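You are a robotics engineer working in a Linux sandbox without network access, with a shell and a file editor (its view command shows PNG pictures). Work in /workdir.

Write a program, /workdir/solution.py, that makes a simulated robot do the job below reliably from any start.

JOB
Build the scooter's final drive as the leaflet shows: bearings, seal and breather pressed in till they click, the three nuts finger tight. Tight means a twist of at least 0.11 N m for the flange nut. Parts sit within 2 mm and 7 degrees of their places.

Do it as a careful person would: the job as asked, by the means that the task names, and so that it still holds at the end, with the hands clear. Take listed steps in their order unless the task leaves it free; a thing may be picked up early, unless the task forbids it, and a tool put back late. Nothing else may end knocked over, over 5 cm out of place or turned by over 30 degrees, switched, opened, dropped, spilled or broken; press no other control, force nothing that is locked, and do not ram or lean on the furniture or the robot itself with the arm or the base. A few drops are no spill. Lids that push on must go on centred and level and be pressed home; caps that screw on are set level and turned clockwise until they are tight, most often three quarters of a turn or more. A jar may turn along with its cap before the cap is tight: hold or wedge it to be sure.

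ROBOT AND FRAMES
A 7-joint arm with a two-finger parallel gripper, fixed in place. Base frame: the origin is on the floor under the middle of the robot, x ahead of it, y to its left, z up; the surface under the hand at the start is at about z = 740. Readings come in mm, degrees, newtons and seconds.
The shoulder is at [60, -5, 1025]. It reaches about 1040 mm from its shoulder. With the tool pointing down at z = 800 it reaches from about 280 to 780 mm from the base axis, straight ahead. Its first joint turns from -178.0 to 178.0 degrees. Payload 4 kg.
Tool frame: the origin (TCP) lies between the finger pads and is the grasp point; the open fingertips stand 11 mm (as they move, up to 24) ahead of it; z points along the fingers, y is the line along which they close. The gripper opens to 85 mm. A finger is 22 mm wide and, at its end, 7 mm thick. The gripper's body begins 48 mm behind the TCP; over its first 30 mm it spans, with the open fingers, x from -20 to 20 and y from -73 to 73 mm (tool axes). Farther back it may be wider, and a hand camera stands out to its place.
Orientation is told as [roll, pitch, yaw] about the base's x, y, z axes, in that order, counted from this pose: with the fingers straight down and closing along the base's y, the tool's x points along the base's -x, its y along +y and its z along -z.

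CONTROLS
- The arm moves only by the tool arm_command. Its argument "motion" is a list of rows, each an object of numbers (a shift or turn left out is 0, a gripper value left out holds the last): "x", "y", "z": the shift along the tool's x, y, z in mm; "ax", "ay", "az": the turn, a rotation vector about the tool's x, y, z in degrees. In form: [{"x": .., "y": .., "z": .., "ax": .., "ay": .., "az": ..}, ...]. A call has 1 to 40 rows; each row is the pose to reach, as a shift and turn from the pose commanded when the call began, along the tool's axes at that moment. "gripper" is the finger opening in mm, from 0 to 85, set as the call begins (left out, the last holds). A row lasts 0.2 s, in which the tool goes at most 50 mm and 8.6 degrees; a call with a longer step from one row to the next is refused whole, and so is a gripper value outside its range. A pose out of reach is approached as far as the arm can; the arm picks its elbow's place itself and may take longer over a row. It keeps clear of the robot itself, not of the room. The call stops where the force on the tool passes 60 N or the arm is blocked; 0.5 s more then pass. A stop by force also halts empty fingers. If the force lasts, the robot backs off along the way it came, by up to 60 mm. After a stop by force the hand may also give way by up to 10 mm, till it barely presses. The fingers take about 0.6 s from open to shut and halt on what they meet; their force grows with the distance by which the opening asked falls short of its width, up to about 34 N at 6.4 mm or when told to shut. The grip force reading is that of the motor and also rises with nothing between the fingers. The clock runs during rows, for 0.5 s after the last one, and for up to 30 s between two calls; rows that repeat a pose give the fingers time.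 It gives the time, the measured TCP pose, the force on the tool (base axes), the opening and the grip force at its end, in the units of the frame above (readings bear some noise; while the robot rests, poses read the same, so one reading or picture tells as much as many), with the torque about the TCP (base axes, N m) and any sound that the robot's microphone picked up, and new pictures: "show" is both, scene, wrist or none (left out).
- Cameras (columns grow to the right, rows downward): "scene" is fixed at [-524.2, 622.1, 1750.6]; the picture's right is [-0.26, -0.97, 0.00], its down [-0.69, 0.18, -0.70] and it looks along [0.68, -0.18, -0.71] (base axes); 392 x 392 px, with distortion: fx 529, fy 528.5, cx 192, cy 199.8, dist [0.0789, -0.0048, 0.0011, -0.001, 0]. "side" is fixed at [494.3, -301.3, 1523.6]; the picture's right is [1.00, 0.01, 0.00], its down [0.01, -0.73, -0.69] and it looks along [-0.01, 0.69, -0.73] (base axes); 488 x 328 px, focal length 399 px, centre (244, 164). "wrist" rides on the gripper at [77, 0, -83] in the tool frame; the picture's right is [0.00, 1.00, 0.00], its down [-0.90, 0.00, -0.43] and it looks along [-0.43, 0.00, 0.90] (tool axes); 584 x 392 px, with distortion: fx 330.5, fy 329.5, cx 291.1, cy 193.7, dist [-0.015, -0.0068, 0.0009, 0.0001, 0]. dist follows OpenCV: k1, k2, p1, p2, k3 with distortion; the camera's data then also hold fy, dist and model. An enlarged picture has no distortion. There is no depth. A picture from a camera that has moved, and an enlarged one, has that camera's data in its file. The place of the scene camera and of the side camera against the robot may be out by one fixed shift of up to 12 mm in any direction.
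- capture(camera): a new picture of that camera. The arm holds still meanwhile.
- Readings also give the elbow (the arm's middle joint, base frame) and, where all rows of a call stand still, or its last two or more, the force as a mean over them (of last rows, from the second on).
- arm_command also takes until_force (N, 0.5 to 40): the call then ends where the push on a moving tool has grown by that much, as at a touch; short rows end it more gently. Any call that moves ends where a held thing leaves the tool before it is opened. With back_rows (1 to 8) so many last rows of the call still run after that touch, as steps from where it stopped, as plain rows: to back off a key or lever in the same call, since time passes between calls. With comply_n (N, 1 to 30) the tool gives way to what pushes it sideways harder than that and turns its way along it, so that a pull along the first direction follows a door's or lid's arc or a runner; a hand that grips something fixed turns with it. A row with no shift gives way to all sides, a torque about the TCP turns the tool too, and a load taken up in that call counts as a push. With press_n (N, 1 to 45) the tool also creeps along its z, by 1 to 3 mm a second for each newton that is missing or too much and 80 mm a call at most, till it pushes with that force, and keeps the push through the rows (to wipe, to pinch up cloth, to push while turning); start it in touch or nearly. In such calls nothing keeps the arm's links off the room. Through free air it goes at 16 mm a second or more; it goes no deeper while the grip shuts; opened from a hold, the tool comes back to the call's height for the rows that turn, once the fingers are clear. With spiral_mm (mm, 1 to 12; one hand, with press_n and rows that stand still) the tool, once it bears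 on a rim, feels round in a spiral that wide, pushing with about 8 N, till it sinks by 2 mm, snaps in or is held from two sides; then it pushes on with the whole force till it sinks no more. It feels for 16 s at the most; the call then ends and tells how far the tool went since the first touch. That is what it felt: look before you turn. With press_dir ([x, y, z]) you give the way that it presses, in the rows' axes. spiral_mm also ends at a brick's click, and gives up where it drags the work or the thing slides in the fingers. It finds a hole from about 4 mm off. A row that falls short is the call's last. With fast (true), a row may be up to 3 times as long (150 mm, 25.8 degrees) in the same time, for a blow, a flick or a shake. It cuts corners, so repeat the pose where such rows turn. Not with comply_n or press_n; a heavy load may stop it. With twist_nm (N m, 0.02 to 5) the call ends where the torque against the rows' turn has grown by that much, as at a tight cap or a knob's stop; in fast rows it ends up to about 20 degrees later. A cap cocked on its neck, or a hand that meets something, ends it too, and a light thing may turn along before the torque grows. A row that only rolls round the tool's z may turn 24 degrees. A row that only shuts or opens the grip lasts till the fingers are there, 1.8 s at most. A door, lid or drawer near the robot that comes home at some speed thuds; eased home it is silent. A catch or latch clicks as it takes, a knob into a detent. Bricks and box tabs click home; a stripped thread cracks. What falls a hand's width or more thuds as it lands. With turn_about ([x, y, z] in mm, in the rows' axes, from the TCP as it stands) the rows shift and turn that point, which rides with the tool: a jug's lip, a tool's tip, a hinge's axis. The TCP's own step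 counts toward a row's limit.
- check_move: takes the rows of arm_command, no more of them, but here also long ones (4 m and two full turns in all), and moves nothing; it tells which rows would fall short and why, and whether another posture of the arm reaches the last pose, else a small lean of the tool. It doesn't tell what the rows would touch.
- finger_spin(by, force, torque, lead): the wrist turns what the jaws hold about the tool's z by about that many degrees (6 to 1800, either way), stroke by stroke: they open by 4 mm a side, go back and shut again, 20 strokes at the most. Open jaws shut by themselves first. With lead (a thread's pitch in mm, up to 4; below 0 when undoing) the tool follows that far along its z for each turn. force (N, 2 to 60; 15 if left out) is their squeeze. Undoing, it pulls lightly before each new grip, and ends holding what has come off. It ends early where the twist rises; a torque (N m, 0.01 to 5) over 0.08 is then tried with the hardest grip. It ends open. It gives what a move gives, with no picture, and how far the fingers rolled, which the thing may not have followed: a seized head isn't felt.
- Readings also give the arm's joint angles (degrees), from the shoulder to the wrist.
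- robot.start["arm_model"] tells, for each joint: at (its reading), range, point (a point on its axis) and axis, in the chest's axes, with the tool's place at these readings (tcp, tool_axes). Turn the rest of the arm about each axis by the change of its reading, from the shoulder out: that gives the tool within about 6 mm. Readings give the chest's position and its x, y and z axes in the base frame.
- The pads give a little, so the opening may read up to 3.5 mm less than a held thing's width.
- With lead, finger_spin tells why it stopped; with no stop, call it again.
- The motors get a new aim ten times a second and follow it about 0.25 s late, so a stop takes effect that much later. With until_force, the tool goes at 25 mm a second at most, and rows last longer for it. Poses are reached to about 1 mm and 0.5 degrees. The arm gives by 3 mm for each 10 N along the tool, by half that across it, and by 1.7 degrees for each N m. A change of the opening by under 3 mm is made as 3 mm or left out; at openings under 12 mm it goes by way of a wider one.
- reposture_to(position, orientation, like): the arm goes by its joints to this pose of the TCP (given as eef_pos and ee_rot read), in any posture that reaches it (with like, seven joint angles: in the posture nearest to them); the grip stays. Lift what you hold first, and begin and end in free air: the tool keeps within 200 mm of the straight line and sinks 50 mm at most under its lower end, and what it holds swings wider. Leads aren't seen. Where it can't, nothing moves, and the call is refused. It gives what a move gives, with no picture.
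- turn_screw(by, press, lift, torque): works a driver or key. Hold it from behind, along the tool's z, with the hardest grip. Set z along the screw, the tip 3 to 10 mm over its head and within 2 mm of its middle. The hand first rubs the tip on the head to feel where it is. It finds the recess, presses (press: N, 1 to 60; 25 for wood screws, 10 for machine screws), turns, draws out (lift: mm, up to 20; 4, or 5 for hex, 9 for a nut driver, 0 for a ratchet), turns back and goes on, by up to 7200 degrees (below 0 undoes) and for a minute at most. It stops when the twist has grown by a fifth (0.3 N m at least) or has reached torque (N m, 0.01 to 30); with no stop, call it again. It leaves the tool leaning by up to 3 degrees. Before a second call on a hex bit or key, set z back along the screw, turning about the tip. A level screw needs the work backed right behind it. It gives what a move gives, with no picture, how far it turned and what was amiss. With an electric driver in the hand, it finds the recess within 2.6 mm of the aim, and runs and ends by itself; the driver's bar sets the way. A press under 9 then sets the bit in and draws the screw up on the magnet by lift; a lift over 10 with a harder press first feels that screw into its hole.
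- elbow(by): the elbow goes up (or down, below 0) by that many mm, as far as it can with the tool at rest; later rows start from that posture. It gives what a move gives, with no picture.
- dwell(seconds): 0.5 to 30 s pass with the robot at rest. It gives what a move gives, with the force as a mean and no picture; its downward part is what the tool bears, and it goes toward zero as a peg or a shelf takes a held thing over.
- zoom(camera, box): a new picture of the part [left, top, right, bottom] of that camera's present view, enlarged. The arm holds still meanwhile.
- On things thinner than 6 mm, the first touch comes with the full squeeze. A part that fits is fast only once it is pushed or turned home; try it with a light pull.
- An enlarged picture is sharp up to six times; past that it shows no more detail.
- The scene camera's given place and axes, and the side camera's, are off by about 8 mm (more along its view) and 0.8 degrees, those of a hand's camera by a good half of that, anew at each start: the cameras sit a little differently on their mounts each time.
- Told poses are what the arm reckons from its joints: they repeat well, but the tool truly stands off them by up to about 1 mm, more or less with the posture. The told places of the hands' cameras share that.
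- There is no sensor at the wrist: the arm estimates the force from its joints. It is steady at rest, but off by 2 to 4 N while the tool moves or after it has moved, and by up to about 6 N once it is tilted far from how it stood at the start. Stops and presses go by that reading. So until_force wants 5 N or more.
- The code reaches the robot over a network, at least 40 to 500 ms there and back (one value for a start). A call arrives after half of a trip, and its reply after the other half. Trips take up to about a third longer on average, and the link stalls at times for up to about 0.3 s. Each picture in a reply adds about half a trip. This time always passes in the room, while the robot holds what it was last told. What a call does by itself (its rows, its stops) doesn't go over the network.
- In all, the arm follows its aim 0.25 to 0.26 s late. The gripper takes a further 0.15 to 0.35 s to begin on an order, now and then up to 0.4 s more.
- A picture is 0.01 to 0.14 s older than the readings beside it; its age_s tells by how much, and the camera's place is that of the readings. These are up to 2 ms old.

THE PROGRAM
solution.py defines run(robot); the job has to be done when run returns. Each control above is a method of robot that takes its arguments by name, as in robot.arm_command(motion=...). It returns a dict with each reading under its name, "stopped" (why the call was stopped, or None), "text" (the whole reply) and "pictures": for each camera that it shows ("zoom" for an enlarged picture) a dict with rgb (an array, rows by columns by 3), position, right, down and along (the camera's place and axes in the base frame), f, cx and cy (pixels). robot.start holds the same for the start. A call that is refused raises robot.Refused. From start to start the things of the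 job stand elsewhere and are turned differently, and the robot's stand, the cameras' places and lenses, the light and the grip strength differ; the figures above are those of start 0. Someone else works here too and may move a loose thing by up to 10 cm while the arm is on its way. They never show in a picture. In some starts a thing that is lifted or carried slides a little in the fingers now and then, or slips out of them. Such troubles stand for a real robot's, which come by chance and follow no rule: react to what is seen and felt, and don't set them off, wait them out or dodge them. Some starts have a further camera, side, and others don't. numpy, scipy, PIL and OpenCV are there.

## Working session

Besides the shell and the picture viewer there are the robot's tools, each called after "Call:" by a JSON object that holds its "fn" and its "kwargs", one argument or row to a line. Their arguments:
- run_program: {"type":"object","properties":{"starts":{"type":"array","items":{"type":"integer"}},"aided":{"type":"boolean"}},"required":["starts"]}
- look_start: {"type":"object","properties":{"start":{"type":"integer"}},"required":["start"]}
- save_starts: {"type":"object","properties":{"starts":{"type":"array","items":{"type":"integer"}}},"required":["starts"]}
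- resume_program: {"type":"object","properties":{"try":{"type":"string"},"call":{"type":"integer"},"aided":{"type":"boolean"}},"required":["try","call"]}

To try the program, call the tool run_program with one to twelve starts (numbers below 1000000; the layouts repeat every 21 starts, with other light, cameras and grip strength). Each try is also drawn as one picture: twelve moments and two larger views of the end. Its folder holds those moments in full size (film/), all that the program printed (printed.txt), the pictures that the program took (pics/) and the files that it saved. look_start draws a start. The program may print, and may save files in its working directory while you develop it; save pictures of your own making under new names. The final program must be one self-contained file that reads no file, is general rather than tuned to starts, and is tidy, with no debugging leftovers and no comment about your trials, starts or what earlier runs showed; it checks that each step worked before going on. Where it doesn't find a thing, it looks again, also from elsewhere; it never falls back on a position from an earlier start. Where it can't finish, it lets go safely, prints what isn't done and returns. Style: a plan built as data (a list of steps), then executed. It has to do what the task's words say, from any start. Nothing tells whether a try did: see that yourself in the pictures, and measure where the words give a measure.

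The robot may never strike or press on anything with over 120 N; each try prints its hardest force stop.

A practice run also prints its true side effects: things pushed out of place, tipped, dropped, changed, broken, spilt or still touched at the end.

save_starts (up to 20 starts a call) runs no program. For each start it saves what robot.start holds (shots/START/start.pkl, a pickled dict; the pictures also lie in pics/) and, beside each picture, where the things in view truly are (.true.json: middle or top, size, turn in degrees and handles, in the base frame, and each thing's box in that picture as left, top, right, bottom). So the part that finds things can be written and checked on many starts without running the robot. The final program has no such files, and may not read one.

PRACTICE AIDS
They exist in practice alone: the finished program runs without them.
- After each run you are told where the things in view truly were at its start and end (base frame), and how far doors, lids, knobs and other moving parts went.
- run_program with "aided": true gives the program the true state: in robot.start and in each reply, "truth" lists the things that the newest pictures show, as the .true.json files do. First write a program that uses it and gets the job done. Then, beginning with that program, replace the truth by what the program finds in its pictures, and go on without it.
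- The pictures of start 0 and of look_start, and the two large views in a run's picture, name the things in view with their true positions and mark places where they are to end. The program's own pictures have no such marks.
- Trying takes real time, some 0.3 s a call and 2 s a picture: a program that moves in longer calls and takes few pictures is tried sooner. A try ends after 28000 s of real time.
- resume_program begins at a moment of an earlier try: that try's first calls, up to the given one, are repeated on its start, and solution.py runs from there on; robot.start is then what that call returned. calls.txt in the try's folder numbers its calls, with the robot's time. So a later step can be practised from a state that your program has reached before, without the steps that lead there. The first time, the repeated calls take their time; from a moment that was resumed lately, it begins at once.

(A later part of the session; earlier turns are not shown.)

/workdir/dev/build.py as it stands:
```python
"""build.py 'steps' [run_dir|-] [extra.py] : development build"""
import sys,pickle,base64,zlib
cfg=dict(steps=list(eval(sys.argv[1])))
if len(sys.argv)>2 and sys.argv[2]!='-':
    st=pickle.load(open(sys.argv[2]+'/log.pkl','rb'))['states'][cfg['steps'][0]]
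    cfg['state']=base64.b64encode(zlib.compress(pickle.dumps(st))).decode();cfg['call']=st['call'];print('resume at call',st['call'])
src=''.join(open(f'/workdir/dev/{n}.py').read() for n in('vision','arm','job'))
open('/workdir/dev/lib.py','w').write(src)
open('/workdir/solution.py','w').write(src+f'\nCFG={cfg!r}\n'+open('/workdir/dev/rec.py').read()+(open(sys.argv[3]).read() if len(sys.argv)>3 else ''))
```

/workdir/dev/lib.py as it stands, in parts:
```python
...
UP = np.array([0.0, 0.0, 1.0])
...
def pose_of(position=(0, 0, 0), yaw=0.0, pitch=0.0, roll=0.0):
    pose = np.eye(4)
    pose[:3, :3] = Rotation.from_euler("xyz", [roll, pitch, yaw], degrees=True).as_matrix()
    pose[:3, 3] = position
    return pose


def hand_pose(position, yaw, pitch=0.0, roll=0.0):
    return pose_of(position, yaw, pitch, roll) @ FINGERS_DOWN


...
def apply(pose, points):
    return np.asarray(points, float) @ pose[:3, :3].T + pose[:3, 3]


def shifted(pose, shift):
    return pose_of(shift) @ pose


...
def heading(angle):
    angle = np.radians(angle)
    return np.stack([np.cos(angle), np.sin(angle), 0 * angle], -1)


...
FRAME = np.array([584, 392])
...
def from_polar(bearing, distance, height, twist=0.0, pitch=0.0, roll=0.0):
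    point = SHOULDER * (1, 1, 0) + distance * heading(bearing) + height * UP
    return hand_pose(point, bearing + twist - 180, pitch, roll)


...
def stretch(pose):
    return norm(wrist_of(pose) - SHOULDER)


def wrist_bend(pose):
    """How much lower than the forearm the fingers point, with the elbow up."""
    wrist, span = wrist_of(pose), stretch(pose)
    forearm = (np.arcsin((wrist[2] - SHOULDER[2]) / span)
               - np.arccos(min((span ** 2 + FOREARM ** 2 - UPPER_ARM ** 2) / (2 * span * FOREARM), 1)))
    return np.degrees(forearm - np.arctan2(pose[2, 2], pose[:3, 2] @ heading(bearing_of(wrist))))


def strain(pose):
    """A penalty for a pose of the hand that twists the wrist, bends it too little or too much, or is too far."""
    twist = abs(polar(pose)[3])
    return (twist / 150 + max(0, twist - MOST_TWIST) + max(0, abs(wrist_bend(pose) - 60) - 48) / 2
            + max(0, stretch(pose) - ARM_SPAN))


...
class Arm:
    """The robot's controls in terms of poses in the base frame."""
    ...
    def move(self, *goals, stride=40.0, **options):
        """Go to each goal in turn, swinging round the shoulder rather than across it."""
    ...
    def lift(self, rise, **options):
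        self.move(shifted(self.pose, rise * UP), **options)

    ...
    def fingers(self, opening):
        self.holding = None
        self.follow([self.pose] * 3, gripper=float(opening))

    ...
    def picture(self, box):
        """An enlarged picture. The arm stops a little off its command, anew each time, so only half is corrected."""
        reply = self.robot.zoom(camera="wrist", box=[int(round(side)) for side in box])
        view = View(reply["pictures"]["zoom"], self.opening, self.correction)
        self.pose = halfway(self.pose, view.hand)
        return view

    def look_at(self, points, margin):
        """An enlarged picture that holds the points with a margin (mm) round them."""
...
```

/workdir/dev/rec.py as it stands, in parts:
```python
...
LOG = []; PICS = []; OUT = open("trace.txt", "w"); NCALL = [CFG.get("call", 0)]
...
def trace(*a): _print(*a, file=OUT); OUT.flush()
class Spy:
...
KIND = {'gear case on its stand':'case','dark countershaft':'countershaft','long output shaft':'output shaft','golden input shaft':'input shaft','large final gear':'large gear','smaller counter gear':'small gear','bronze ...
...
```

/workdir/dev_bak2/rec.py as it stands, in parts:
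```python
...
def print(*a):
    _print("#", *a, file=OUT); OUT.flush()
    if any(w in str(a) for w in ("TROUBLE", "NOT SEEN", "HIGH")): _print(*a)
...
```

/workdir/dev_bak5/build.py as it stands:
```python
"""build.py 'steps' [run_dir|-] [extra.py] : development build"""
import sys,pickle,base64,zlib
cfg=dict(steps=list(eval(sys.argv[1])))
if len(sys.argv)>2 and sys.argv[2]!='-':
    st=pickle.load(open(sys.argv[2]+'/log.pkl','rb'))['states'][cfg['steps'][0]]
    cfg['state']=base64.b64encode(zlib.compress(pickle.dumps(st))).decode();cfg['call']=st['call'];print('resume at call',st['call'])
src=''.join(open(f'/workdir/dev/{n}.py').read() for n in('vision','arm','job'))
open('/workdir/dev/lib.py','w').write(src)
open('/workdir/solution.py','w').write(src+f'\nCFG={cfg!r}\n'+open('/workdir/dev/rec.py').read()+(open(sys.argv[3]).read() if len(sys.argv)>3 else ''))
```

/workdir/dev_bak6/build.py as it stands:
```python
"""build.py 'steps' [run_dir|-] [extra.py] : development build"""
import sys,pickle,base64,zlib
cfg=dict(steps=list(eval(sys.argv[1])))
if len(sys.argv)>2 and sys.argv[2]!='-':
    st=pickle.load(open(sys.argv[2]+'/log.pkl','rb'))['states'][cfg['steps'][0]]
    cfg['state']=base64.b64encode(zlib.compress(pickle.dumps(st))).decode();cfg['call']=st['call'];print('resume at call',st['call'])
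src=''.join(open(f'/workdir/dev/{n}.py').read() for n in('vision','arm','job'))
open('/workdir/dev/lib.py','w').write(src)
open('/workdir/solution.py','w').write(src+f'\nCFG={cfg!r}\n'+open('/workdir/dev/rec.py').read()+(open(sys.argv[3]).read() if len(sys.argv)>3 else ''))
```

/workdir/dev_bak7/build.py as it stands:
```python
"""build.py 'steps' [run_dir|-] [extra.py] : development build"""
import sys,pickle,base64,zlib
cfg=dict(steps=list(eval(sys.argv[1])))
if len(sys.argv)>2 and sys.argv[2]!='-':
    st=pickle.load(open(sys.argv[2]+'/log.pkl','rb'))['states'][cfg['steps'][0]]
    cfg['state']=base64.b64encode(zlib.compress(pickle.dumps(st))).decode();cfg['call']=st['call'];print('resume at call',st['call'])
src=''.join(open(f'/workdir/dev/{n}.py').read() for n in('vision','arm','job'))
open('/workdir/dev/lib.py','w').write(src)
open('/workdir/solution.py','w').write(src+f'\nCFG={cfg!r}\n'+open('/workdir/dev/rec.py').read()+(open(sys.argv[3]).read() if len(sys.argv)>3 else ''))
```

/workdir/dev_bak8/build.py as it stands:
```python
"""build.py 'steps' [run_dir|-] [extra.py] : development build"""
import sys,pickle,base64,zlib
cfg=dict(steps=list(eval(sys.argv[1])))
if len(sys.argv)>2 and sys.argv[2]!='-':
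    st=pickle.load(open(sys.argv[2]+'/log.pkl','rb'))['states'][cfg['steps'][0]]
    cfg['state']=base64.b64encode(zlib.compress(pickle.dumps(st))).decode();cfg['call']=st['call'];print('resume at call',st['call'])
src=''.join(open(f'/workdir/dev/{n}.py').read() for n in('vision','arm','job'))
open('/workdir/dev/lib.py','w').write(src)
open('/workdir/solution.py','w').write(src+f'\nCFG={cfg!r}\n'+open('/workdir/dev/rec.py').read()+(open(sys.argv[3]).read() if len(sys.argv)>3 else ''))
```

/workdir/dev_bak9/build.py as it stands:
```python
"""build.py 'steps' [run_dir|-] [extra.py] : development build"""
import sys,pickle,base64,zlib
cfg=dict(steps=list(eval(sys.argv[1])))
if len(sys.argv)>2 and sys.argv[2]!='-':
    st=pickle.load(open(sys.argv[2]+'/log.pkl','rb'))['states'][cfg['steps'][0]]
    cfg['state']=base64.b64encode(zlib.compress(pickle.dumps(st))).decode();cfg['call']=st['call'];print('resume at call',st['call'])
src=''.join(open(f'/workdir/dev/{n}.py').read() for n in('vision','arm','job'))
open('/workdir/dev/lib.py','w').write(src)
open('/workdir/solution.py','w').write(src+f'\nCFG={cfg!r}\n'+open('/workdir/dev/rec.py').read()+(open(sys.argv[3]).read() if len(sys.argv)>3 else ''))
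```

```bash
cd /workdir && cut -c1-215 runs/035_start84/trace.txt | grep -v -E "zoom pic|TRUTH" | sed -n 10,62p
```

```text
===== 40 4 25
12 14s arm 2 {'gripper': 37.0} t 501.5 [605.9, 110.8, 793.1] [-0.2, 39.9, -164.9] F [0.6, -1.6, 5.9] w 36.9 0.0 e 1336  
13 16s arm 3 {'until_force': 7} t 503.6 [605.8, 110.3, 768.1] [0.0, 40.2, -164.9] F [-0.4, -0.4, 6.0] w 37.2 0.1 e 1315  stopped in row 3: FORCE
14 17s arm 2 {} t 504.6 [605.8, 110.3, 767.7] [0.0, 40.6, -164.9] F [-4.6, -1.6, 17.8] w 37.2 0.8 e 1313  
15 20s arm 3 {'gripper': 24.0} t 506.5 [606.1, 110.1, 768.9] [0.3, 40.4, -164.8] F [-3.9, -3.8, 18.8] w 26.0 7.0 e 1314  
17 23s arm 6 {} t 508.1 [605.9, 110.1, 780.5] [0.3, 40.0, -164.8] F [-1.9, -2.4, 3.8] w 33.2 0.1 e 1324  stopped in row 5: the held thing left the tool; the commanded pose is now the measured one
# RESULT [ 2. -1.  0.] 33.2 0.1
19 24s arm 3 {'gripper': 37.0} t 509.7 [605.8, 110.1, 780.3] [0.3, 40.0, -164.8] F [-1.6, -2.2, 4.0] w 36.9 0.0 e 1324  
20 25s arm 2 {} t 510.6 [605.8, 110.2, 800.0] [0.3, 40.0, -164.8] F [1.6, -0.6, 3.8] w 36.9 0.1 e 1341  
===== 40 4 35
22 27s arm 2 {'gripper': 37.0} t 511.8 [608.1, 109.7, 793.6] [0.3, 40.0, -164.8] F [-0.1, -0.1, 4.0] w 36.9 0.0 e 1334  
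23 28s arm 3 {'until_force': 7} t 513.8 [608.3, 109.2, 768.0] [0.1, 40.2, -164.9] F [-2.3, -0.4, 10.1] w 37.2 0.5 e 1314  
24 30s arm 2 {} t 514.8 [608.2, 109.1, 767.7] [0.0, 40.7, -164.9] F [-6.7, -0.5, 21.8] w 37.5 2.5 e 1311  
25 33s arm 3 {'gripper': 24.0} t 517.0 [607.6, 110.1, 768.4] [-0.1, 40.8, -164.8] F [-7.8, -0.2, 23.5] w 26.7 10.1 e 1312  
27 36s arm 6 {} t 518.8 [608.2, 109.0, 781.1] [0.2, 40.2, -165.0] F [0.9, -0.1, 3.4] w 33.2 0.1 e 1325  stopped in row 5: the held thing left the tool; the commanded pose is now the measured one
# RESULT [0. 1. 0.] 33.2 0.1
29 38s arm 3 {'gripper': 37.0} t 520.6 [608.3, 109.1, 781.1] [0.2, 40.2, -165.0] F [0.5, -0.8, 3.4] w 37.2 0.1 e 1325  
30 38s arm 2 {} t 521.5 [608.3, 109.4, 801.2] [0.2, 40.2, -165.0] F [1.4, -1.3, 2.9] w 37.2 0.0 e 1341  
===== 40 3 25
32 40s arm 2 {'gripper': 37.0} t 522.7 [608.3, 110.6, 793.7] [0.2, 40.1, -165.0] F [-0.3, -1.0, 4.0] w 37.2 0.1 e 1335  
33 42s arm 3 {'until_force': 7} t 525.1 [608.1, 110.1, 768.0] [0.0, 40.2, -165.0] F [0.3, -1.9, 4.1] w 37.2 0.1 e 1314  stopped in row 3: FORCE
34 43s arm 2 {} t 526.1 [608.0, 110.1, 767.6] [0.0, 40.7, -165.0] F [-5.1, -3.1, 17.4] w 37.5 1.7 e 1312  
35 46s arm 3 {'gripper': 25.0} t 528.5 [608.1, 110.3, 768.5] [0.0, 40.8, -165.0] F [-5.5, -3.6, 18.1] w 26.7 5.8 e 1313  
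37 49s arm 6 {} t 530.2 [608.6, 110.8, 780.4] [0.0, 40.4, -165.1] F [0.5, -1.5, 2.7] w 15.2 0.0 e 1324  stopped in row 5: the held thing left the tool; the commanded pose is now the measured one
# RESULT [ 1. -1.  0.] 15.2 0.0
39 51s arm 3 {'gripper': 37.0} t 531.6 [608.6, 110.8, 780.5] [0.0, 40.4, -165.0] F [0.5, -1.4, 2.4] w 37.5 0.0 e 1323  
40 51s arm 2 {} t 532.5 [608.2, 110.8, 799.9] [0.0, 40.4, -165.1] F [-0.1, -1.2, 3.3] w 37.5 0.0 e 1339  
===== 30 4 25
42 53s arm 3 {'gripper': 37.0} t 533.9 [613.7, 111.5, 794.6] [0.1, 30.1, -164.8] F [0.1, -0.1, 2.9] w 37.5 0.0 e 1344  
43 55s arm 3 {'until_force': 7} t 536.2 [613.6, 110.5, 769.0] [0.1, 30.2, -164.8] F [0.8, -2.0, 5.2] w 37.5 0.0 e 1328  stopped in row 3: FORCE
44 56s arm 2 {} t 537.1 [613.6, 110.5, 768.7] [0.1, 30.6, -164.8] F [-3.7, -2.7, 15.7] w 38.1 0.9 e 1326  
45 60s arm 3 {'gripper': 24.0} t 539.8 [613.8, 111.3, 769.5] [0.0, 30.7, -164.7] F [-4.0, -0.1, 16.4] w 26.4 6.4 e 1328  
47 62s arm 6 {} t 541.5 [614.1, 110.6, 782.3] [0.0, 30.4, -164.8] F [0.9, -2.8, 0.6] w 23.6 0.0 e 1336  stopped in row 6: the held thing left the tool; the commanded pose is now the measured one
# RESULT [1. 0. 0.] 23.6 0.0
49 64s arm 3 {'gripper': 37.0} t 543.1 [614.5, 111.1, 782.7] [0.0, 30.4, -164.7] F [0.4, -2.2, 0.5] w 37.5 0.1 e 1337  
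50 65s arm 2 {} t 544.1 [613.8, 110.4, 802.5] [0.0, 30.4, -164.8] F [0.3, -1.2, 1.9] w 37.5 0.0 e 1350  
===== 20 4 25
52 67s arm 3 {'gripper': 37.0} t 545.4 [619.0, 112.5, 793.4] [0.0, 20.2, -164.9] F [0.9, 0.4, 1.9] w 37.5 0.0 e 1338  
53 68s arm 3 {'until_force': 7} t 547.5 [618.7, 112.5, 768.9] [0.0, 20.2, -164.9] F [2.0, -1.3, 1.1] w 37.5 0.1 e 1323  stopped in row 3: FORCE
54 70s arm 2 {} t 548.5 [618.6, 112.5, 768.6] [0.0, 20.3, -164.9] F [-2.2, -1.5, 12.0] w 38.1 1.2 e 1323  
55 73s arm 3 {'gripper': 24.0} t 551.0 [619.2, 112.9, 770.3] [0.0, 20.5, -164.8] F [-4.0, -2.1, 16.0] w 26.0 6.2 e 1324  
57 76s arm 6 {} t 552.6 [619.1, 113.0, 782.0] [-0.1, 20.4, -164.9] F [2.1, -0.1, 0.6] w 23.2 0.1 e 1330  stopped in row 6: the held thing left the tool; the commanded pose is now the measured one
# RESULT [1. 0. 0.] 23.2 0.1
59 78s arm 3 {'gripper': 37.0} t 554.4 [619.3, 113.0, 782.0] [-0.1, 20.4, -164.9] F [2.0, -0.1, 0.5] w 37.2 0.2 e 1330  
60 79s arm 2 {} t 555.4 [619.2, 113.0, 802.0] [0.0, 20.4, -164.9] F [0.6, -1.0, 2.6] w 37.2 0.1 e 1342  
===== 30 3 35
62 81s arm 3 {'gripper': 37.0} t 556.8 [616.1, 110.8, 794.3] [-0.3, 30.1, -165.1] F [1.2, 0.1, 2.6] w 37.2 0.0 e 1343  
63 82s arm 3 {'until_force': 7} t 558.8 [615.8, 110.9, 769.0] [-0.2, 30.0, -165.1] F [0.1, -1.8, 4.1] w 37.2 0.0 e 1326  stopped in row 3: FORCE
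64 84s arm 2 {} t 559.8 [616.1, 110.8, 768.5] [-0.2, 30.4, -165.1] F [-6.6, -2.6, 19.9] w 37.5 2.3 e 1326  
65 87s arm 3 {'gripper': 25.0} t 562.1 [616.3, 110.8, 769.4] [0.0, 30.9, -165.1] F [-6.4, -2.3, 20.9] w 26.7 6.0 e 1326  
67 90s arm 6 {} t 563.7 [616.0, 110.4, 781.8] [0.0, 30.4, -165.1] F [-0.8, -1.8, 3.1] w 24.5 0.1 e 1336  stopped in row 5: the held thing left the tool; the commanded pose is now the measured one
# RESULT [ 0. -1.  0.] 24.5 0.1
69 92s arm 3 {'gripper': 37.0} t 565.5 [615.9, 110.6, 781.5] [0.0, 30.3, -165.1] F [-0.4, -1.3, 2.8] w 37.2 0.1 e 1335  
```

```bash
cd /workdir && cat dev/show.py; ls runs/035_start84/pics | head -30
```

```text
"""show.py run_dir 'pic indices' cols [width] [crop]: pictures with the last fits drawn"""
from tools import *
from lib import *
def load(d):
    D=pickle.load(open(d+'/log.pkl','rb'))
    for p in D['pics']: p['rgb']=cv2.imdecode(p['rgb'],1)
    return D
def view(D,i):
    p=D['pics'][i];return View(p,p['opening'],p['correction'])
if __name__=='__main__':
    D=load(sys.argv[1]);n=len(D['pics']);idx=[i%n for i in eval(sys.argv[2]) if i<n];ims=[]
    for i in idx:
        v=view(D,i);last={}
        for e in D['log']:
            if i==e['views'][-1]: last[e['kind']]=e
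        im=v.image.astype(np.uint8).copy()
        for k,e in last.items():
            v.solids=e['solids']
            for u,w in v.project(v.outline(SHAPES[k],e['pose'])[0]): cv2.circle(im,(int(round(u*16)),int(round(w*16))),12,(255,0,255) if k!='case' else (0,255,0),-1,cv2.LINE_AA,4)
        ims.append(im)
    mont(ims,int(sys.argv[3]),'pics/t.png',int(sys.argv[4]) if len(sys.argv)>4 else None,idx)
316_zoom.json
316_zoom.png
321_zoom.json
321_zoom.png
323_zoom.json
323_zoom.png
326_zoom.json
326_zoom.png
331_zoom.json
331_zoom.png
333_zoom.json
333_zoom.png
336_zoom.json
336_zoom.png
342_zoom.json
342_zoom.png
344_zoom.json
344_zoom.png
347_zoom.json
347_zoom.png
352_zoom.json
352_zoom.png
354_zoom.json
354_zoom.png
357_zoom.json
357_zoom.png
362_zoom.json
362_zoom.png
365_zoom.json
365_zoom.png
```

```bash
cd /workdir && grep -A1 "'gripper': 2" runs/035_start84/trace.txt | grep "zoom pic" | awk '{print $4}' | tr '\n' ',' ; echo; IDX=$(grep -A1 "'gripper': 2" runs/035_start84/trace.txt | grep "zoom pic" | awk '{print $4}' | tr '\n' ','); python3 dev/show.py runs/035_start84 "[$IDX]" 4 460
```

```text
1,4,7,10,13,16,19,22,25,30,33,36,41,46,51,54,
```

View /workdir/pics/t.png

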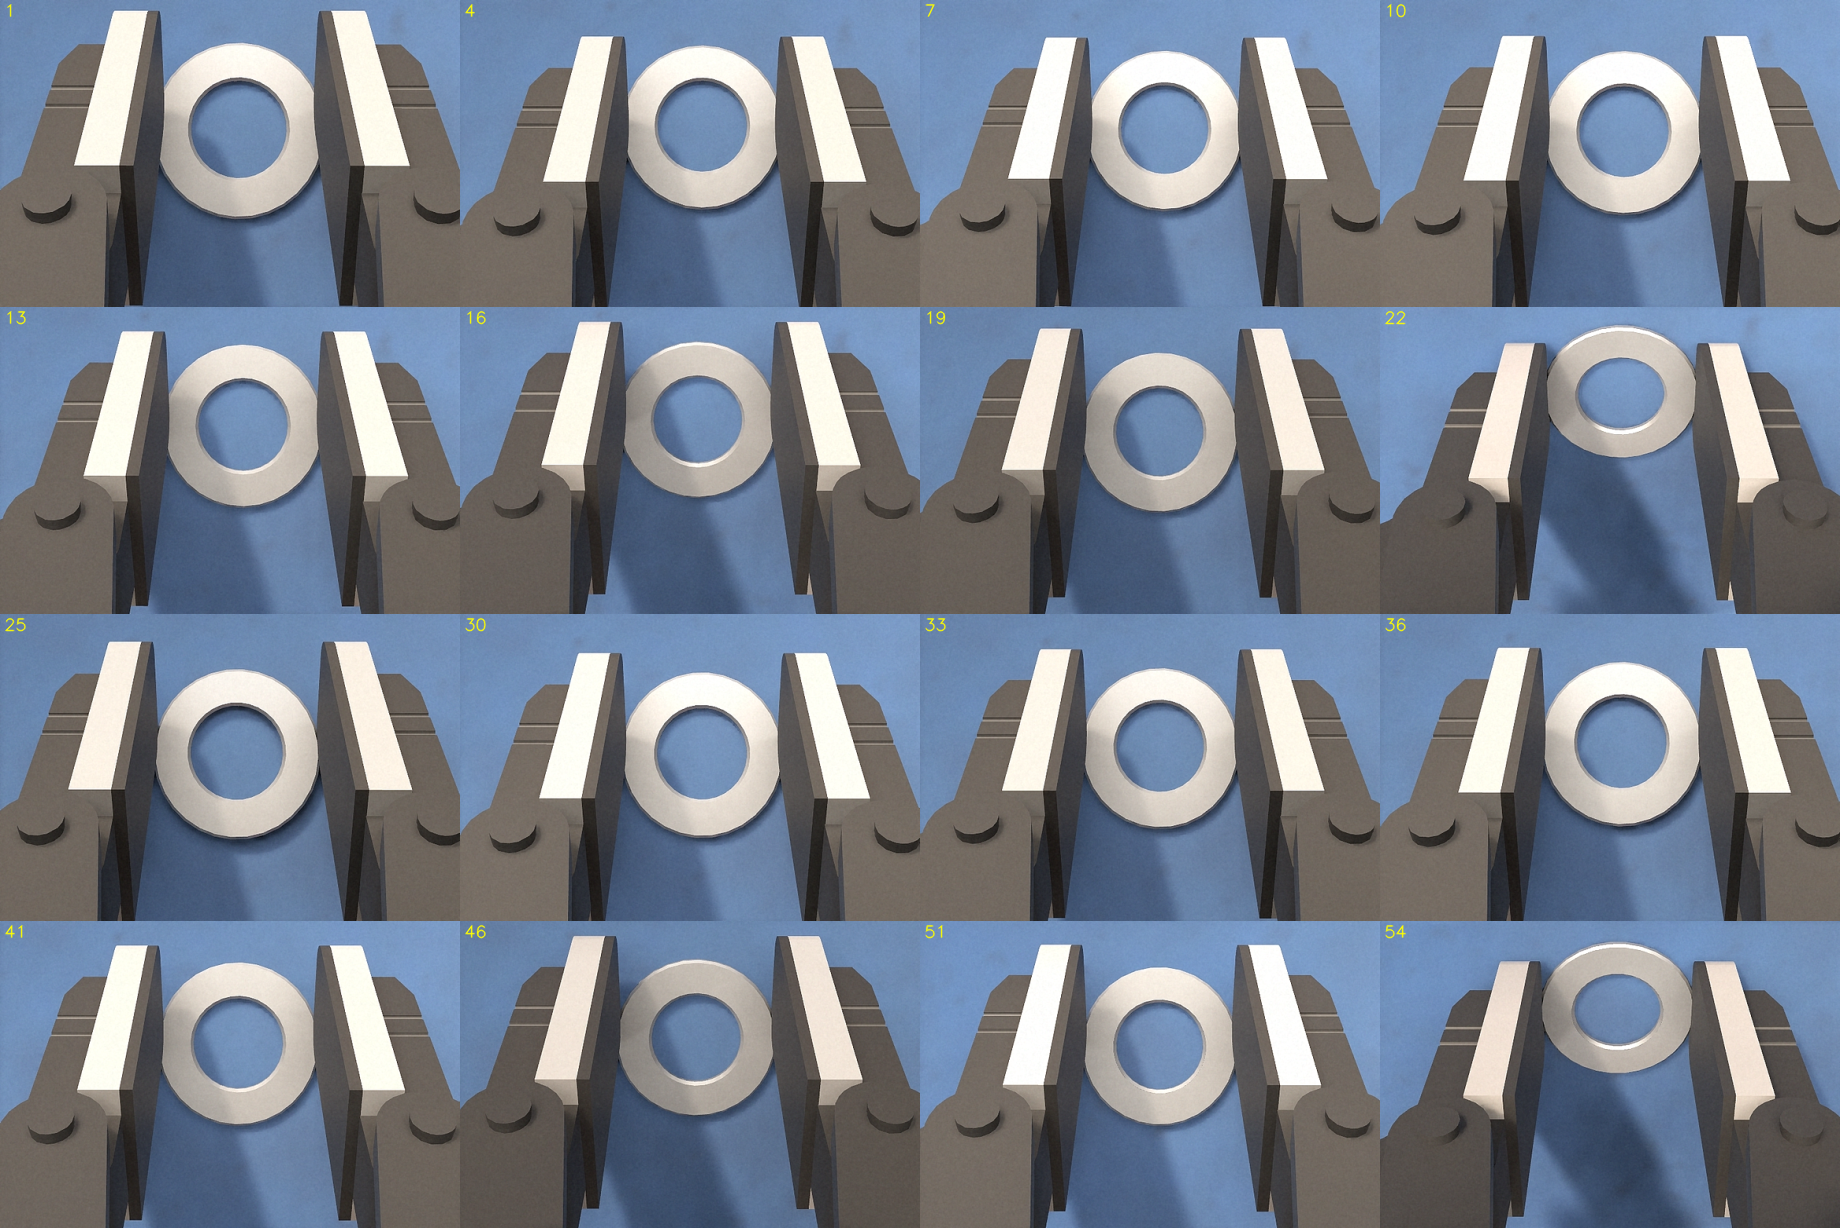

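```bash
cd /workdir && python3 - <<'EOF'
import sys; sys.path.insert(0,'dev')
from lib import *
for rng in (400,470,560,650,740):
  for lean in (46,55,62):
    out=[]
    for tw in (0,30,60,90,120,150):
        P=from_polar(10,rng,765,tw,lean)
        out.append("%d:%.1f/%d"%(tw,strain(P),wrist_bend(P)) if stretch(P)<734 else "%d:far"%tw)
    print(rng,lean,out)
EOF
sed -n 255,275p dev/vision.py; sed -n 296,368p dev/vision.py
```

```text
400 46 ['0:47.6/-83', '30:29.6/-46', '60:2.0/8', '90:0.6/49', '120:0.8/74', '150:1.0/89']
400 55 ['0:62.6/-113', '30:36.1/-59', '60:0.4/12', '90:0.6/58', '120:0.8/85', '150:1.0/101']
400 62 ['0:72.1/-132', '30:40.1/-67', '60:0.4/19', '90:0.6/66', '120:0.8/94', '150:2.6/111']
470 46 ['0:36.9/-61', '30:24.6/-36', '60:0.4/12', '90:0.6/55', '120:0.8/84', '150:1.0/103']
470 55 ['0:48.9/-85', '30:32.1/-51', '60:0.4/14', '90:0.6/64', '120:0.8/96', '150:6.5/118']
470 62 ['0:57.7/-103', '30:37.7/-63', '60:0.4/17', '90:0.6/73', '120:0.8/106', '150:33.4/135']
560 46 ['0:27.7/-43', '30:18.6/-24', '60:0.4/20', '90:0.6/66', '120:0.8/103', '150:far']
560 55 ['0:37.8/-63', '30:26.1/-39', '60:0.4/18', '90:0.6/75', '120:22.4/121', '150:far']
560 62 ['0:45.5/-78', '30:32.2/-52', '60:0.4/18', '90:0.6/83', '120:far', '150:far']
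650 46 ['0:20.4/-28', '30:12.6/-12', '60:0.4/29', '90:0.6/81', '120:far', '150:far']
650 55 ['0:29.6/-47', '30:20.1/-27', '60:0.4/26', '90:0.6/91', '120:far', '150:far']
650 62 ['0:36.5/-61', '30:26.2/-39', '60:0.4/23', '90:3.6/102', '120:far', '150:far']
740 46 ['0:13.5/-15', '30:6.3/0', '60:0.4/42', '90:far', '120:far', '150:far']
740 55 ['0:22.3/-32', '30:13.9/-15', '60:0.4/37', '90:far', '120:far', '150:far']
740 62 ['0:28.8/-45', '30:19.8/-27', '60:0.4/33', '90:far', '120:far', '150:far']
        tubes((0, 7.35, 0, 10.5), (0, 9.5, 10.5, 13), (0, 5.35, 78.5, 80.5)), "steel", ring(3, 80.5),
        barrels=tubes((0, 7.35, 13, 78.5)), usual=0.75),
    "input shaft": Shape(
        [teeth(12, 35), ring(5.35, 50), ring(7.35, 48)],
        tubes((0, 7.35, 0, 10), (0, 9.25, 10, 22), (0, 10, 22, 35), (0, 5.35, 48, 50)),
        "warm", ring(3, 50), barrels=tubes((0, 7.35, 35, 48)), period=30, usual=0.65),
    "large gear": gear(32, 20, "dark"),
    "small gear": gear(28, 16, "steel"),
    "collar": Shape(
        [ring(10.95, 8.5), ring(10.95, 0.5), ring(8.32, 9), ring(7.7, 8.2), ring(7.7, 0.8)],
        tubes((7.7, 10.95, 0, 8.2), (8.32, 10.5, 0, 9)), "warm", ring(9.7, 9)),
    "washer": Shape(
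        [ring(13.9, 1.8), ring(7.7, 2)], tubes((7.7, 13.9, 0, 2)), "steel", ring(11, 2)),
    "dowel": Shape(
        [ring(2.8, 22), ring(4, 20.7), ring(4, 1.2)], tubes((0, 2.8, 0, 22)), "steel", ring(1.3, 22),
        barrels=tubes((0, 4, 1, 20.7)), usual=0.75),
    "gasket": Shape(
        [flange(1.5, (0, 6), 10, 8.5)] + [ring(4.8, 1.5, c) for c in STUDS + DOWEL_HOLES],
        tubes((0, 3, 0, 1.5), at=housing(3, 0, 5)[:, :2]) + lugs((4.8, 10, 0, 1.5), (4.8, 8.5, 0, 1.5)),
        "green", housing(3, 1.5), period=360),
    "cover": Shape(


class Lathed(Shape):
    """A round part as it shows from any side: rings (radius, z) on a stack of tubes.

    It is sought as its rough self; each variant is a turn that the rough search can't tell."""

    def __init__(self, rings, *sections, two_faced=False, usual=0.9):
        height = sum(sections[0][2:]) if two_faced else max(z for _, z in rings)
        edges = [ring(*each) for each in rings] + [ring(radius, height - z) for radius, z in rings if two_faced]
        super().__init__(edges, [], None, edges[0], barrels=tubes(*sections), usual=usual)
        self.two_faced, self.middle, self.size = two_faced, height / 2 * UP, max(self.radius, height / 2)
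        grid = np.stack(np.meshgrid(*[np.linspace(-self.size, self.size, 25)] * 3), -1).reshape(-1, 3) + self.middle
        self.body = grid[within(grid, self.solids)]
        self.body = self.body[::len(self.body) // 1000 + 1]
        self.tipping_angle = np.degrees(np.arctan2(sections[0][1], self.body[:, 2].mean()))
        self.rough, self.variants, self.steepest = self, [np.eye(4)], 90 if two_faced else 180
        if self.size > 3 * sections[0][1]:
            self.variants = [pose_of(self.middle, 0, flip + pitch, roll) @ pose_of(-self.middle)
                             for flip in (0, 180) for pitch in (0, -7, 7) for roll in (0, -7, 7)]


class Toothed(Lathed):
    """A gear from any side. It is sought as a disc, then tried either way up and at several turns."""

    def __init__(self, count, hub):
        super().__init__([(count - 6.15, 10), (11.4, hub - 0.3), (8.65, hub), (7.9, 0)],
                         (count - 6.15, count + 1.5, 0, 10), (7.9, count - 6.15, 0, 7), (7.9, 11.4, 7, hub - 0.3),
                         usual=0.6)
        self.edges = np.vstack([self.edges, teeth(count, 0), teeth(count, 10)])
        self.rough = Lathed([(count, 0), (7.9, 0)], (7.9, count, 0, 10), two_faced=True)
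        self.variants = [pose_of(5 * UP, 360 / count * turn / 5, pitch) @ pose_of(-5 * UP)
                         for pitch in (0, 180) for turn in range(5)]


class Plate(Shape):
    """The cover or the gasket as it may lean after a fall."""

    def __init__(self, upright):
        super().__init__([upright.edges, flange(0, (0,), 10, 8.5)], upright.solids, None, upright.patch,
                         period=360, usual=0.85)
        self.two_faced, self.middle, self.size = False, self.height / 2 * UP, self.radius
        grid = np.stack(np.meshgrid(range(-90, 91, 2), range(-60, 61, 2), np.arange(1, self.height, 10)), -1)
        self.body = grid.reshape(-1, 3)[within(grid.reshape(-1, 3), self.solids)]
        self.body = self.body[::len(self.body) // 1000 + 1]
        self.tipping_angle = self.steepest = 54
        self.rough, self.variants = copy(self), [np.eye(4)]
        self.rough.edges = self.edges[::3]


TUMBLED = {
    "cover": Plate(SHAPES["cover"]),
    "gasket": Plate(SHAPES["gasket"]),
    "bearing": Lathed([(17.45, 0.6), (14.6, 0.3), (10.3, 0.3), (7.7, 0.6)], (7.7, 17.45, 0.6, 10.4), two_faced=True),
    "seal": Lathed([(14, 0.5), (7.9, 0.5)], (7.9, 14, 0.5, 7.5), two_faced=True),
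    "collar": Lathed([(10.95, 0.4), (7.9, 0.4)], (7.9, 10.95, 0.4, 8.6), two_faced=True),
    "washer": Lathed([(13.9, 0), (7.7, 0)], (7.7, 13.9, 0, 2), two_faced=True),
    "dowel": Lathed([(2.8, 0), (4, 1.2)], (0, 4, 1.2, 20.8), two_faced=True),
    "large gear": Toothed(32, 20),
    "small gear": Toothed(28, 16),
    "countershaft": Lathed([(5.35, 0), (7.35, 2), (7.35, 48.5), (5.35, 50.5)],
                           (0, 7.35, 2, 12), (0, 13.7, 12, 24.5), (0, 7.35, 24.5, 48.5), usual=0.7),
    "output shaft": Lathed([(5.35, 0), (7.35, 2), (9.5, 10.5), (9.5, 13), (7.35, 78.5), (5.35, 80.5)],
                           (0, 7.35, 2, 10.5), (0, 9.5, 10.5, 13), (0, 7.35, 13, 78.5), usual=0.8),
    "input shaft": Lathed([(5.35, 0), (7.35, 2), (9.25, 10), (7.35, 48), (5.35, 50)],
                          (0, 7.35, 2, 10), (0, 9.25, 10, 22), (0, 13.7, 22, 35), (0, 7.35, 35, 48), usual=0.7),
    "nut": Lathed([(9, 0), (9, 1.5), (7.5, 12), (4.4, 12), (4.4, 0)], (4.4, 9, 0, 1.5), (4.4, 7.5, 1.5, 12)),
    "breather": Lathed([(7.5, 0), (4, 0), (7.5, 13), (5.5, 15)], (0, 7.5, 0, 13)),
}

# ---------------------------------------------------------------- the hand and its camera

MOUNT = np.array([[0, -0.9026, -0.4305, 77], [1, 0, 0, 0], [0, -0.4305, 0.9026, -84], [0, 0, 0, 1]])
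```

```bash
cd /workdir && cat > dev/x8.py <<'EOF'

# ---- experiment: ways to grip a washer that lies flat on the mat
def run(robot):
    robot = SPY[0] = Spy(robot); arm = Arm(robot); yaw = 11.5 - 75 - 180
    def washer():
        arm.picture((0, 0, *FRAME)); T = [t for t in robot.truth if KIND.get(t["name"]) == "washer"]
        trace("# TRUTH", T[0]["centre"], T[0]["tilt"]); return np.array(T[0]["centre"])
    c = washer(); arm.lift(100); arm.move(from_polar(11.5, 520, 900, -75))
    for lean, beyond, sq, press in [(46, 2, 4, 0), (46, 2, 4, 12), (54, 3, 4, 0), (54, 3, 4, 12), (60, 3.5, 4, 0), (60, 3.5, 4, 12), (54, 3, 2.5, 6)] * 2:
        trace("=====", lean, beyond, sq, press)
        try:
            goal = hand_pose(np.array((c[0], c[1], 744)) + beyond * heading(11.5 - 75), yaw, lean) @ pose_of((11, 0, -23))
            arm.move(shifted(goal, 35 * UP), gripper=37.0)
            arm.move(shifted(goal, 5 * UP), shifted(goal, -4 * UP), until_force=7)
            if press: arm.move(shifted(arm.measured, -0.3 * press * UP))
            arm.fingers(28 - sq); arm.look_at(c, 25)
            arm.lift(14 + 0.3 * press, stride=5); c2 = washer()
            trace("# RESULT", c2 - c, arm.opening, arm.reply["gripper_force"])
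            if c2[2] > c[2] + 5:
                arm.move(shifted(goal, 100 * UP), shifted(goal, (0, 120, 100)), shifted(goal, 100 * UP), shifted(goal, 20 * UP)); c2 = washer()
                trace("# SWUNG", c2 - c, arm.opening, arm.reply["gripper_force"])
                arm.move(shifted(goal, 4 * UP), shifted(goal, -2 * UP), until_force=6)
            arm.fingers(37); arm.lift(30); c = washer()
        except Trouble as e: trace("# T", e)
    pickle.dump(dict(cases=CASES, log=LOG, pics=PICS, states=S), open("log.pkl", "wb"))
EOF
python3 dev/build.py "range(0,19)" - dev/x8.py; python3 -c "
import sys; sys.path.insert(0,'dev')
from lib import *
P=hand_pose((0,0,0),11.5-75-180,54); print(P[:3,2], heading(11.5-75), apply(P@pose_of((11,0,-23)),[(-11,0,23),(11,0,23)]))"
```

```text
[ 0.36098161 -0.72401711 -0.58778525] [ 0.44619781 -0.89493436 -0.        ] [[  0.           0.           0.        ]
 [  5.76990687 -11.57264283  17.79837388]]
```

Call:
{"fn": "resume_program", "kwargs": {
  "try": "031_start84",
  "call": 278,
  "aided": true
}}

```text
start 84: the program ran to its end; ended at 653 s after 146 calls; force stops 0; side effects: none; picture: runs/036_start84/film.png
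truly, at the start (base frame, mm): gear case on its stand middle [498.0, 455.0, 783.0], turned -42.0 degrees; dark countershaft middle [605.0, 301.0, 770.0], turned -45.0 degrees; long output shaft middle [654.0, 251.0, 785.0], turned -45.0 degrees; golden input shaft middle [668.0, 210.0, 769.0], turned -150.0 degrees; large final gear middle [542.0, 219.0, 754.0], turned -45.0 degrees; smaller counter gear middle [587.0, 100.0, 752.0], turned 132.0 degrees; bronze collar middle [801.0, 238.0, 748.0], turned -134.0 degrees; countershaft washer middle [753.0, 152.0, 752.0], turned -45.0 degrees; case dowel middle [705.0, 104.0, 755.0], turned -45.0 degrees; case dowel middle [663.0, 62.0, 755.0], turned -45.0 degrees; green case gasket middle [177.0, 551.0, 752.0], turned -52.0 degrees; gear case cover middle [293.0, 641.0, 774.0], turned -52.0 degrees; ball bearing middle [653.0, 349.0, 749.0], turned -45.0 degrees; ball bearing middle [681.0, 301.0, 749.0], turned 168.0 degrees; ball bearing middle [752.0, 250.0, 749.0], turned -45.0 degrees; flange nut middle [239.0, 772.0, 750.0], turned -52.0 degrees
truly, at the end (base frame, mm): gear case on its stand middle [498.0, 455.0, 783.0], turned -42.0 degrees; long output shaft middle [529.0, 427.0, 798.0], turned -28.0 degrees; golden input shaft middle [467.0, 484.0, 783.0], turned -72.0 degrees; large final gear middle [529.0, 427.0, 781.0], turned -42.0 degrees; smaller counter gear middle [496.0, 457.0, 790.0], turned 118.0 degrees; countershaft washer middle [555.0, 287.0, 745.0], turned -37.0 degrees; case dowel middle [705.0, 104.0, 755.0], turned -45.0 degrees; case dowel middle [663.0, 62.0, 755.0], turned -45.0 degrees; green case gasket middle [177.0, 551.0, 752.0], turned -52.0 degrees; gear case cover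 middle [293.0, 641.0, 774.0], turned -52.0 degrees; ball bearing middle [467.0, 483.0, 763.0], turned 29.0 degrees; flange nut middle [239.0, 772.0, 750.0], turned -52.0 degrees; flange nut middle [196.0, 738.0, 750.0], turned -52.0 degrees; flange nut middle [153.0, 704.0, 750.0], turned -52.0 degrees; oil seal middle [109.0, 670.0, 748.0], turned -52.0 degrees; red breather cap middle [66.0, 636.0, 751.0], turned -52.0 degrees
```

```bash
cd /workdir && cut -c1-170 runs/036_start84/trace.txt | grep -E "=====|RESULT|SWUNG|# T |'gripper': 2|until_force': 7"
```

```text
===== 46 2 4 0
5 6s arm 3 {'until_force': 7} t 497.6 [610.2, 118.6, 767.6] [0.1, 45.8, 116.7] F [1.8, -1.0, 0.8] w 36.3 0.1 e 1202  stopped in row 3: FORCE
6 8s arm 3 {'gripper': 24.0} t 499.2 [610.2, 118.9, 768.1] [0.0, 45.9, 116.7] F [2.1, -0.3, 2.3] w 27.6 13.9 e 1201  
# RESULT [ 1. -1. 13.] 27.6 13.7
# SWUNG [ 0.  0. 19.] 27.6 13.4
===== 46 2 4 12
17 22s arm 3 {'until_force': 7} t 512.7 [609.5, 119.0, 767.4] [0.0, 46.1, 116.1] F [0.9, 0.0, 5.5] w 36.9 1.2 e 1200  
19 26s arm 3 {'gripper': 24.0} t 515.2 [609.5, 119.8, 767.9] [-0.2, 46.3, 115.9] F [1.3, 0.2, 8.7] w 27.3 10.3 e 1199  
# RESULT [ 0.  0. 13.] 27.3 9.1
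# SWUNG [-31. 109.   0.] 23.2 0.0
===== 54 3 4 0
30 42s arm 3 {'until_force': 7} t 532.5 [577.4, 229.9, 765.8] [0.1, 54.3, 116.5] F [1.1, -0.7, 1.2] w 37.2 0.2 e 1138  stopped in row 3: FORCE
31 44s arm 3 {'gripper': 24.0} t 534.8 [578.0, 230.7, 768.0] [0.1, 54.3, 116.5] F [0.5, -0.4, 1.0] w 22.3 0.0 e 1138  stopped in row 3: the held thing left the tool; the 
# RESULT [-1.  0.  0.] 22.3 0.1
===== 54 3 4 12
39 52s arm 3 {'until_force': 7} t 542.5 [576.5, 230.9, 766.0] [0.0, 54.3, 116.5] F [2.1, -0.5, 2.7] w 37.5 0.6 e 1137  stopped in row 3: FORCE
41 55s arm 3 {'gripper': 24.0} t 545.9 [576.3, 231.5, 767.8] [0.1, 54.6, 116.3] F [2.7, -1.0, 2.1] w 23.2 0.8 e 1136  stopped in row 3: the held thing left the tool; the 
# RESULT [ 0. -1.  0.] 23.2 0.1
===== 60 3.5 4 0
49 63s arm 3 {'until_force': 7} t 553.8 [576.6, 231.4, 768.9] [-0.6, 59.2, 116.5] F [2.2, -0.8, 1.8] w 37.2 0.1 e 1117  stopped in row 3: FORCE
50 64s arm 3 {'gripper': 24.0} t 555.4 [576.6, 231.5, 769.1] [-0.6, 59.2, 116.5] F [2.1, -0.8, 2.0] w 24.5 0.0 e 1115  
# RESULT [0. 0. 0.] 24.5 0.1
===== 60 3.5 4 12
58 72s arm 3 {'until_force': 7} t 563.2 [576.4, 232.1, 769.5] [-1.0, 59.1, 116.0] F [3.8, 0.5, 0.4] w 37.2 0.0 e 1115  stopped in row 3: FORCE
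60 76s arm 3 {'gripper': 24.0} t 565.7 [576.5, 231.4, 766.7] [-0.9, 58.7, 116.3] F [1.4, -2.6, 6.1] w 24.5 0.2 e 1117  
# RESULT [1. 0. 0.] 24.5 0.1
===== 54 3 2.5 6
68 84s arm 3 {'until_force': 7} t 573.8 [577.8, 229.6, 766.0] [-0.1, 54.0, 116.1] F [2.3, -0.4, 7.5] w 37.5 1.4 e 1137  
70 87s arm 3 {'gripper': 25.5} t 576.4 [577.3, 230.5, 766.4] [-0.1, 54.3, 115.9] F [1.3, -1.7, 5.1] w 27.3 8.7 e 1134  
# RESULT [ 0.  1. 12.] 27.3 8.3
# SWUNG [-27.  66.   0.] 23.6 0.1
===== 46 2 4 0
81 102s arm 3 {'until_force': 7} t 591.7 [554.2, 289.6, 804.0] [-0.8, 44.8, 115.8] F [0.4, 1.4, 2.4] w 36.9 0.1 e 1187  stopped in row 1: FORCE
82 105s arm 3 {'gripper': 24.0} t 593.3 [554.1, 289.4, 804.2] [-0.9, 44.9, 115.5] F [0.9, 1.4, 3.2] w 23.6 0.1 e 1186  
# RESULT [0. 0. 0.] 23.6 0.0
===== 46 2 4 12
90 113s arm 3 {'until_force': 7} t 600.1 [551.3, 293.4, 804.1] [0.0, 44.9, 116.9] F [2.4, 0.0, 4.4] w 36.9 0.1 e 1186  stopped in row 1: FORCE
92 117s arm 3 {'gripper': 24.0} t 602.7 [551.6, 293.5, 803.9] [-0.2, 44.8, 116.9] F [-0.7, -1.2, 8.8] w 23.6 0.0 e 1186  
# RESULT [0. 0. 0.] 23.6 0.1
===== 54 3 4 0
100 125s arm 3 {'until_force': 7} t 609.9 [550.3, 302.3, 804.4] [-1.5, 52.1, 116.0] F [1.2, -0.5, 1.8] w 36.9 0.0 e 1151  stopped in row 1: FORCE
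101 128s arm 3 {'gripper': 24.0} t 611.5 [550.4, 302.3, 804.6] [-1.5, 52.2, 116.0] F [1.1, -0.8, 1.1] w 23.6 0.1 e 1151  
# RESULT [0. 0. 0.] 23.6 0.0
===== 54 3 4 12
109 136s arm 3 {'until_force': 7} t 618.4 [550.1, 301.4, 805.0] [-1.4, 51.9, 116.1] F [1.3, -0.6, -0.1] w 36.9 0.2 e 1154  stopped in row 1: FORCE
111 139s arm 3 {'gripper': 24.0} t 620.9 [550.1, 302.9, 802.9] [-1.5, 51.9, 116.1] F [1.7, 1.1, 3.9] w 23.6 0.1 e 1152  
# RESULT [0. 0. 0.] 23.6 0.0
===== 60 3.5 4 0
119 148s arm 3 {'until_force': 7} t 627.9 [547.8, 303.4, 800.1] [-0.6, 59.1, 116.2] F [3.9, 0.8, 1.4] w 36.9 0.1 e 1114  stopped in row 1: FORCE
120 150s arm 3 {'gripper': 24.0} t 629.5 [547.8, 303.4, 800.1] [-0.6, 59.2, 116.2] F [4.6, 0.8, 1.0] w 23.6 0.0 e 1114  
# RESULT [0. 0. 0.] 23.6 0.0
===== 60 3.5 4 12
128 159s arm 3 {'until_force': 7} t 636.2 [547.3, 303.1, 800.4] [-0.4, 59.3, 116.9] F [0.2, -1.9, 1.2] w 36.9 0.0 e 1114  stopped in row 1: FORCE
130 162s arm 3 {'gripper': 24.0} t 638.7 [548.0, 303.4, 799.7] [-1.2, 58.9, 116.3] F [-0.3, -3.4, 5.6] w 23.6 0.2 e 1117  
# RESULT [0. 0. 0.] 23.6 0.0
===== 54 3 2.5 6
138 171s arm 3 {'until_force': 7} t 645.8 [549.0, 302.6, 802.5] [-1.1, 51.6, 116.6] F [2.5, -1.3, 1.0] w 36.9 0.1 e 1153  stopped in row 1: FORCE
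140 175s arm 3 {'gripper': 25.5} t 648.4 [548.9, 303.5, 801.8] [-1.1, 51.7, 116.5] F [3.1, 1.7, 2.9] w 25.7 0.1 e 1152  
# RESULT [0. 0. 0.] 25.7 0.1
```

```bash
cd /workdir && cat > dev/x8.py <<'EOF'

# ---- experiment: ways to grip a washer that lies flat on the mat
def run(robot):
    robot = SPY[0] = Spy(robot); arm = Arm(robot); yaw = 11.5 - 75 - 180
    def washer():
        arm.picture((0, 0, *FRAME)); T = [t for t in robot.truth if KIND.get(t["name"]) == "washer"]
        trace("# TRUTH", T[0]["centre"], T[0]["tilt"]); return np.array(T[0]["centre"])
    c = washer(); home = c + (0, 10, 0); arm.lift(100); arm.move(from_polar(11.5, 520, 900, -75))
    for lean, beyond, sq, press in [(46, 2, 4, 0), (46, 0.5, 4, 0), (46, 3.5, 4, 0), (46, 2, 2.5, 0), (46, 2, 4, 8), (46, 2, 2.5, 8), (46, 2, 6, 8), (38, 1.5, 4, 0), (38, 1.5, 4, 8), (52, 2, 4, 8)] * 3:
        trace("=====", lean, beyond, sq, press)
        try:
            goal = hand_pose(np.array((c[0], c[1], 744)) + beyond * heading(11.5 - 75), yaw, lean) @ pose_of((11, 0, -23))
            arm.move(shifted(goal, 25 * UP), gripper=37.0)
            arm.move(shifted(goal, 5 * UP), shifted(goal, -4 * UP), until_force=7)
            if press: arm.move(shifted(arm.measured, -0.3 * press * UP))
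            arm.fingers(28 - sq)
            arm.lift(10 + 0.3 * press, stride=5); c2 = washer()
            trace("# RESULT", c2 - c, arm.opening, arm.reply["gripper_force"])
            if c2[2] > c[2] + 5:
                goal = shifted(goal, (home - c) * (1, 1, 0))
                arm.move(*[shifted(goal, 10 * UP), shifted(goal, (0, 25, 12))] * 8, shifted(goal, 10 * UP), stride=15); c2 = washer()
                trace("# SWUNG", c2 - c, arm.opening, arm.reply["gripper_force"])
                arm.move(shifted(goal, 4 * UP), shifted(goal, -2 * UP), until_force=6)
            arm.fingers(37); arm.lift(20); c = washer()
        except Trouble as e: trace("# T", e)
    pickle.dump(dict(cases=CASES, log=LOG, pics=PICS, states=S), open("log.pkl", "wb"))
EOF
python3 dev/build.py "range(0,19)" - dev/x8.py; cat runs/0*/printed.txt | grep -o "the [a-z ]* is no longer" | sort | uniq -c; cat runs/0{25,26,27,28,29,30,31}*/printed.txt | grep -i "slipped" | sort | uniq -c
```

```text
     15 the bearing is no longer
      1 the breather is no longer
      1 the collar is no longer
      2 the countershaft is no longer
     18 the cover is no longer
      6 the dowel is no longer
      4 the gear case is no longer
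      3 the large gear is no longer
     12 the nut is no longer
      2 the output shaft is no longer
      1 the small gear is no longer
      3 the washer is no longer
      1 0 the part slipped out of the fingers
      2 1 the part slipped out of the fingers
      1 12 the part slipped out of the fingers
      1 13 the part slipped out of the fingers
      3 2 the part slipped out of the fingers
      1 7 the part slipped out of the fingers
      1 8 the part slipped out of the fingers
      1 Mishap with the countershaft: the part slipped out of the fingers.
      2 Mishap with the small gear: the part slipped out of the fingers.
      2 Mishap with the washer: the part slipped out of the fingers.
      1 Stopped because the part slipped out of the fingers. Not done: washer, first dowel, second dowel, gasket, cover, first nut, second nut, third nut, seal, breather.
```

Call:
{"fn": "resume_program", "kwargs": {
  "try": "031_start84",
  "call": 278,
  "aided": true
}}

```text
start 84: the program ran to its end; ended at 859 s after 290 calls; force stops 0; side effects: none; picture: runs/037_start84/film.png
truly, at the start (base frame, mm): gear case on its stand middle [498.0, 455.0, 783.0], turned -42.0 degrees; dark countershaft middle [605.0, 301.0, 770.0], turned -45.0 degrees; long output shaft middle [654.0, 251.0, 785.0], turned -45.0 degrees; golden input shaft middle [668.0, 210.0, 769.0], turned -150.0 degrees; large final gear middle [542.0, 219.0, 754.0], turned -45.0 degrees; smaller counter gear middle [587.0, 100.0, 752.0], turned 132.0 degrees; bronze collar middle [801.0, 238.0, 748.0], turned -134.0 degrees; countershaft washer middle [753.0, 152.0, 752.0], turned -45.0 degrees; case dowel middle [705.0, 104.0, 755.0], turned -45.0 degrees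; case dowel middle [663.0, 62.0, 755.0], turned -45.0 degrees; green case gasket middle [177.0, 551.0, 752.0], turned -52.0 degrees; gear case cover middle [293.0, 641.0, 774.0], turned -52.0 degrees; ball bearing middle [653.0, 349.0, 749.0], turned -45.0 degrees; ball bearing middle [681.0, 301.0, 749.0], turned 168.0 degrees; ball bearing middle [752.0, 250.0, 749.0], turned -45.0 degrees; flange nut middle [239.0, 772.0, 750.0], turned -52.0 degrees
truly, at the end (base frame, mm): gear case on its stand middle [498.0, 455.0, 783.0], turned -42.0 degrees; long output shaft middle [529.0, 427.0, 798.0], turned -28.0 degrees; golden input shaft middle [467.0, 484.0, 783.0], turned -72.0 degrees; large final gear middle [529.0, 427.0, 781.0], turned -42.0 degrees; smaller counter gear middle [496.0, 457.0, 790.0], turned 118.0 degrees; countershaft washer middle [610.0, 120.0, 745.0], turned -32.0 degrees; case dowel middle [705.0, 104.0, 755.0], turned -45.0 degrees; case dowel middle [663.0, 61.0, 755.0], turned -45.0 degrees; green case gasket middle [177.0, 551.0, 752.0], turned -52.0 degrees; gear case cover middle [293.0, 641.0, 774.0], turned -52.0 degrees; ball bearing middle [467.0, 483.0, 763.0], turned 29.0 degrees; flange nut middle [239.0, 772.0, 750.0], turned -52.0 degrees; flange nut middle [196.0, 738.0, 750.0], turned -52.0 degrees; flange nut middle [153.0, 704.0, 750.0], turned -52.0 degrees; oil seal middle [109.0, 670.0, 748.0], turned -52.0 degrees; red breather cap middle [66.0, 636.0, 751.0], turned -52.0 degrees
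```

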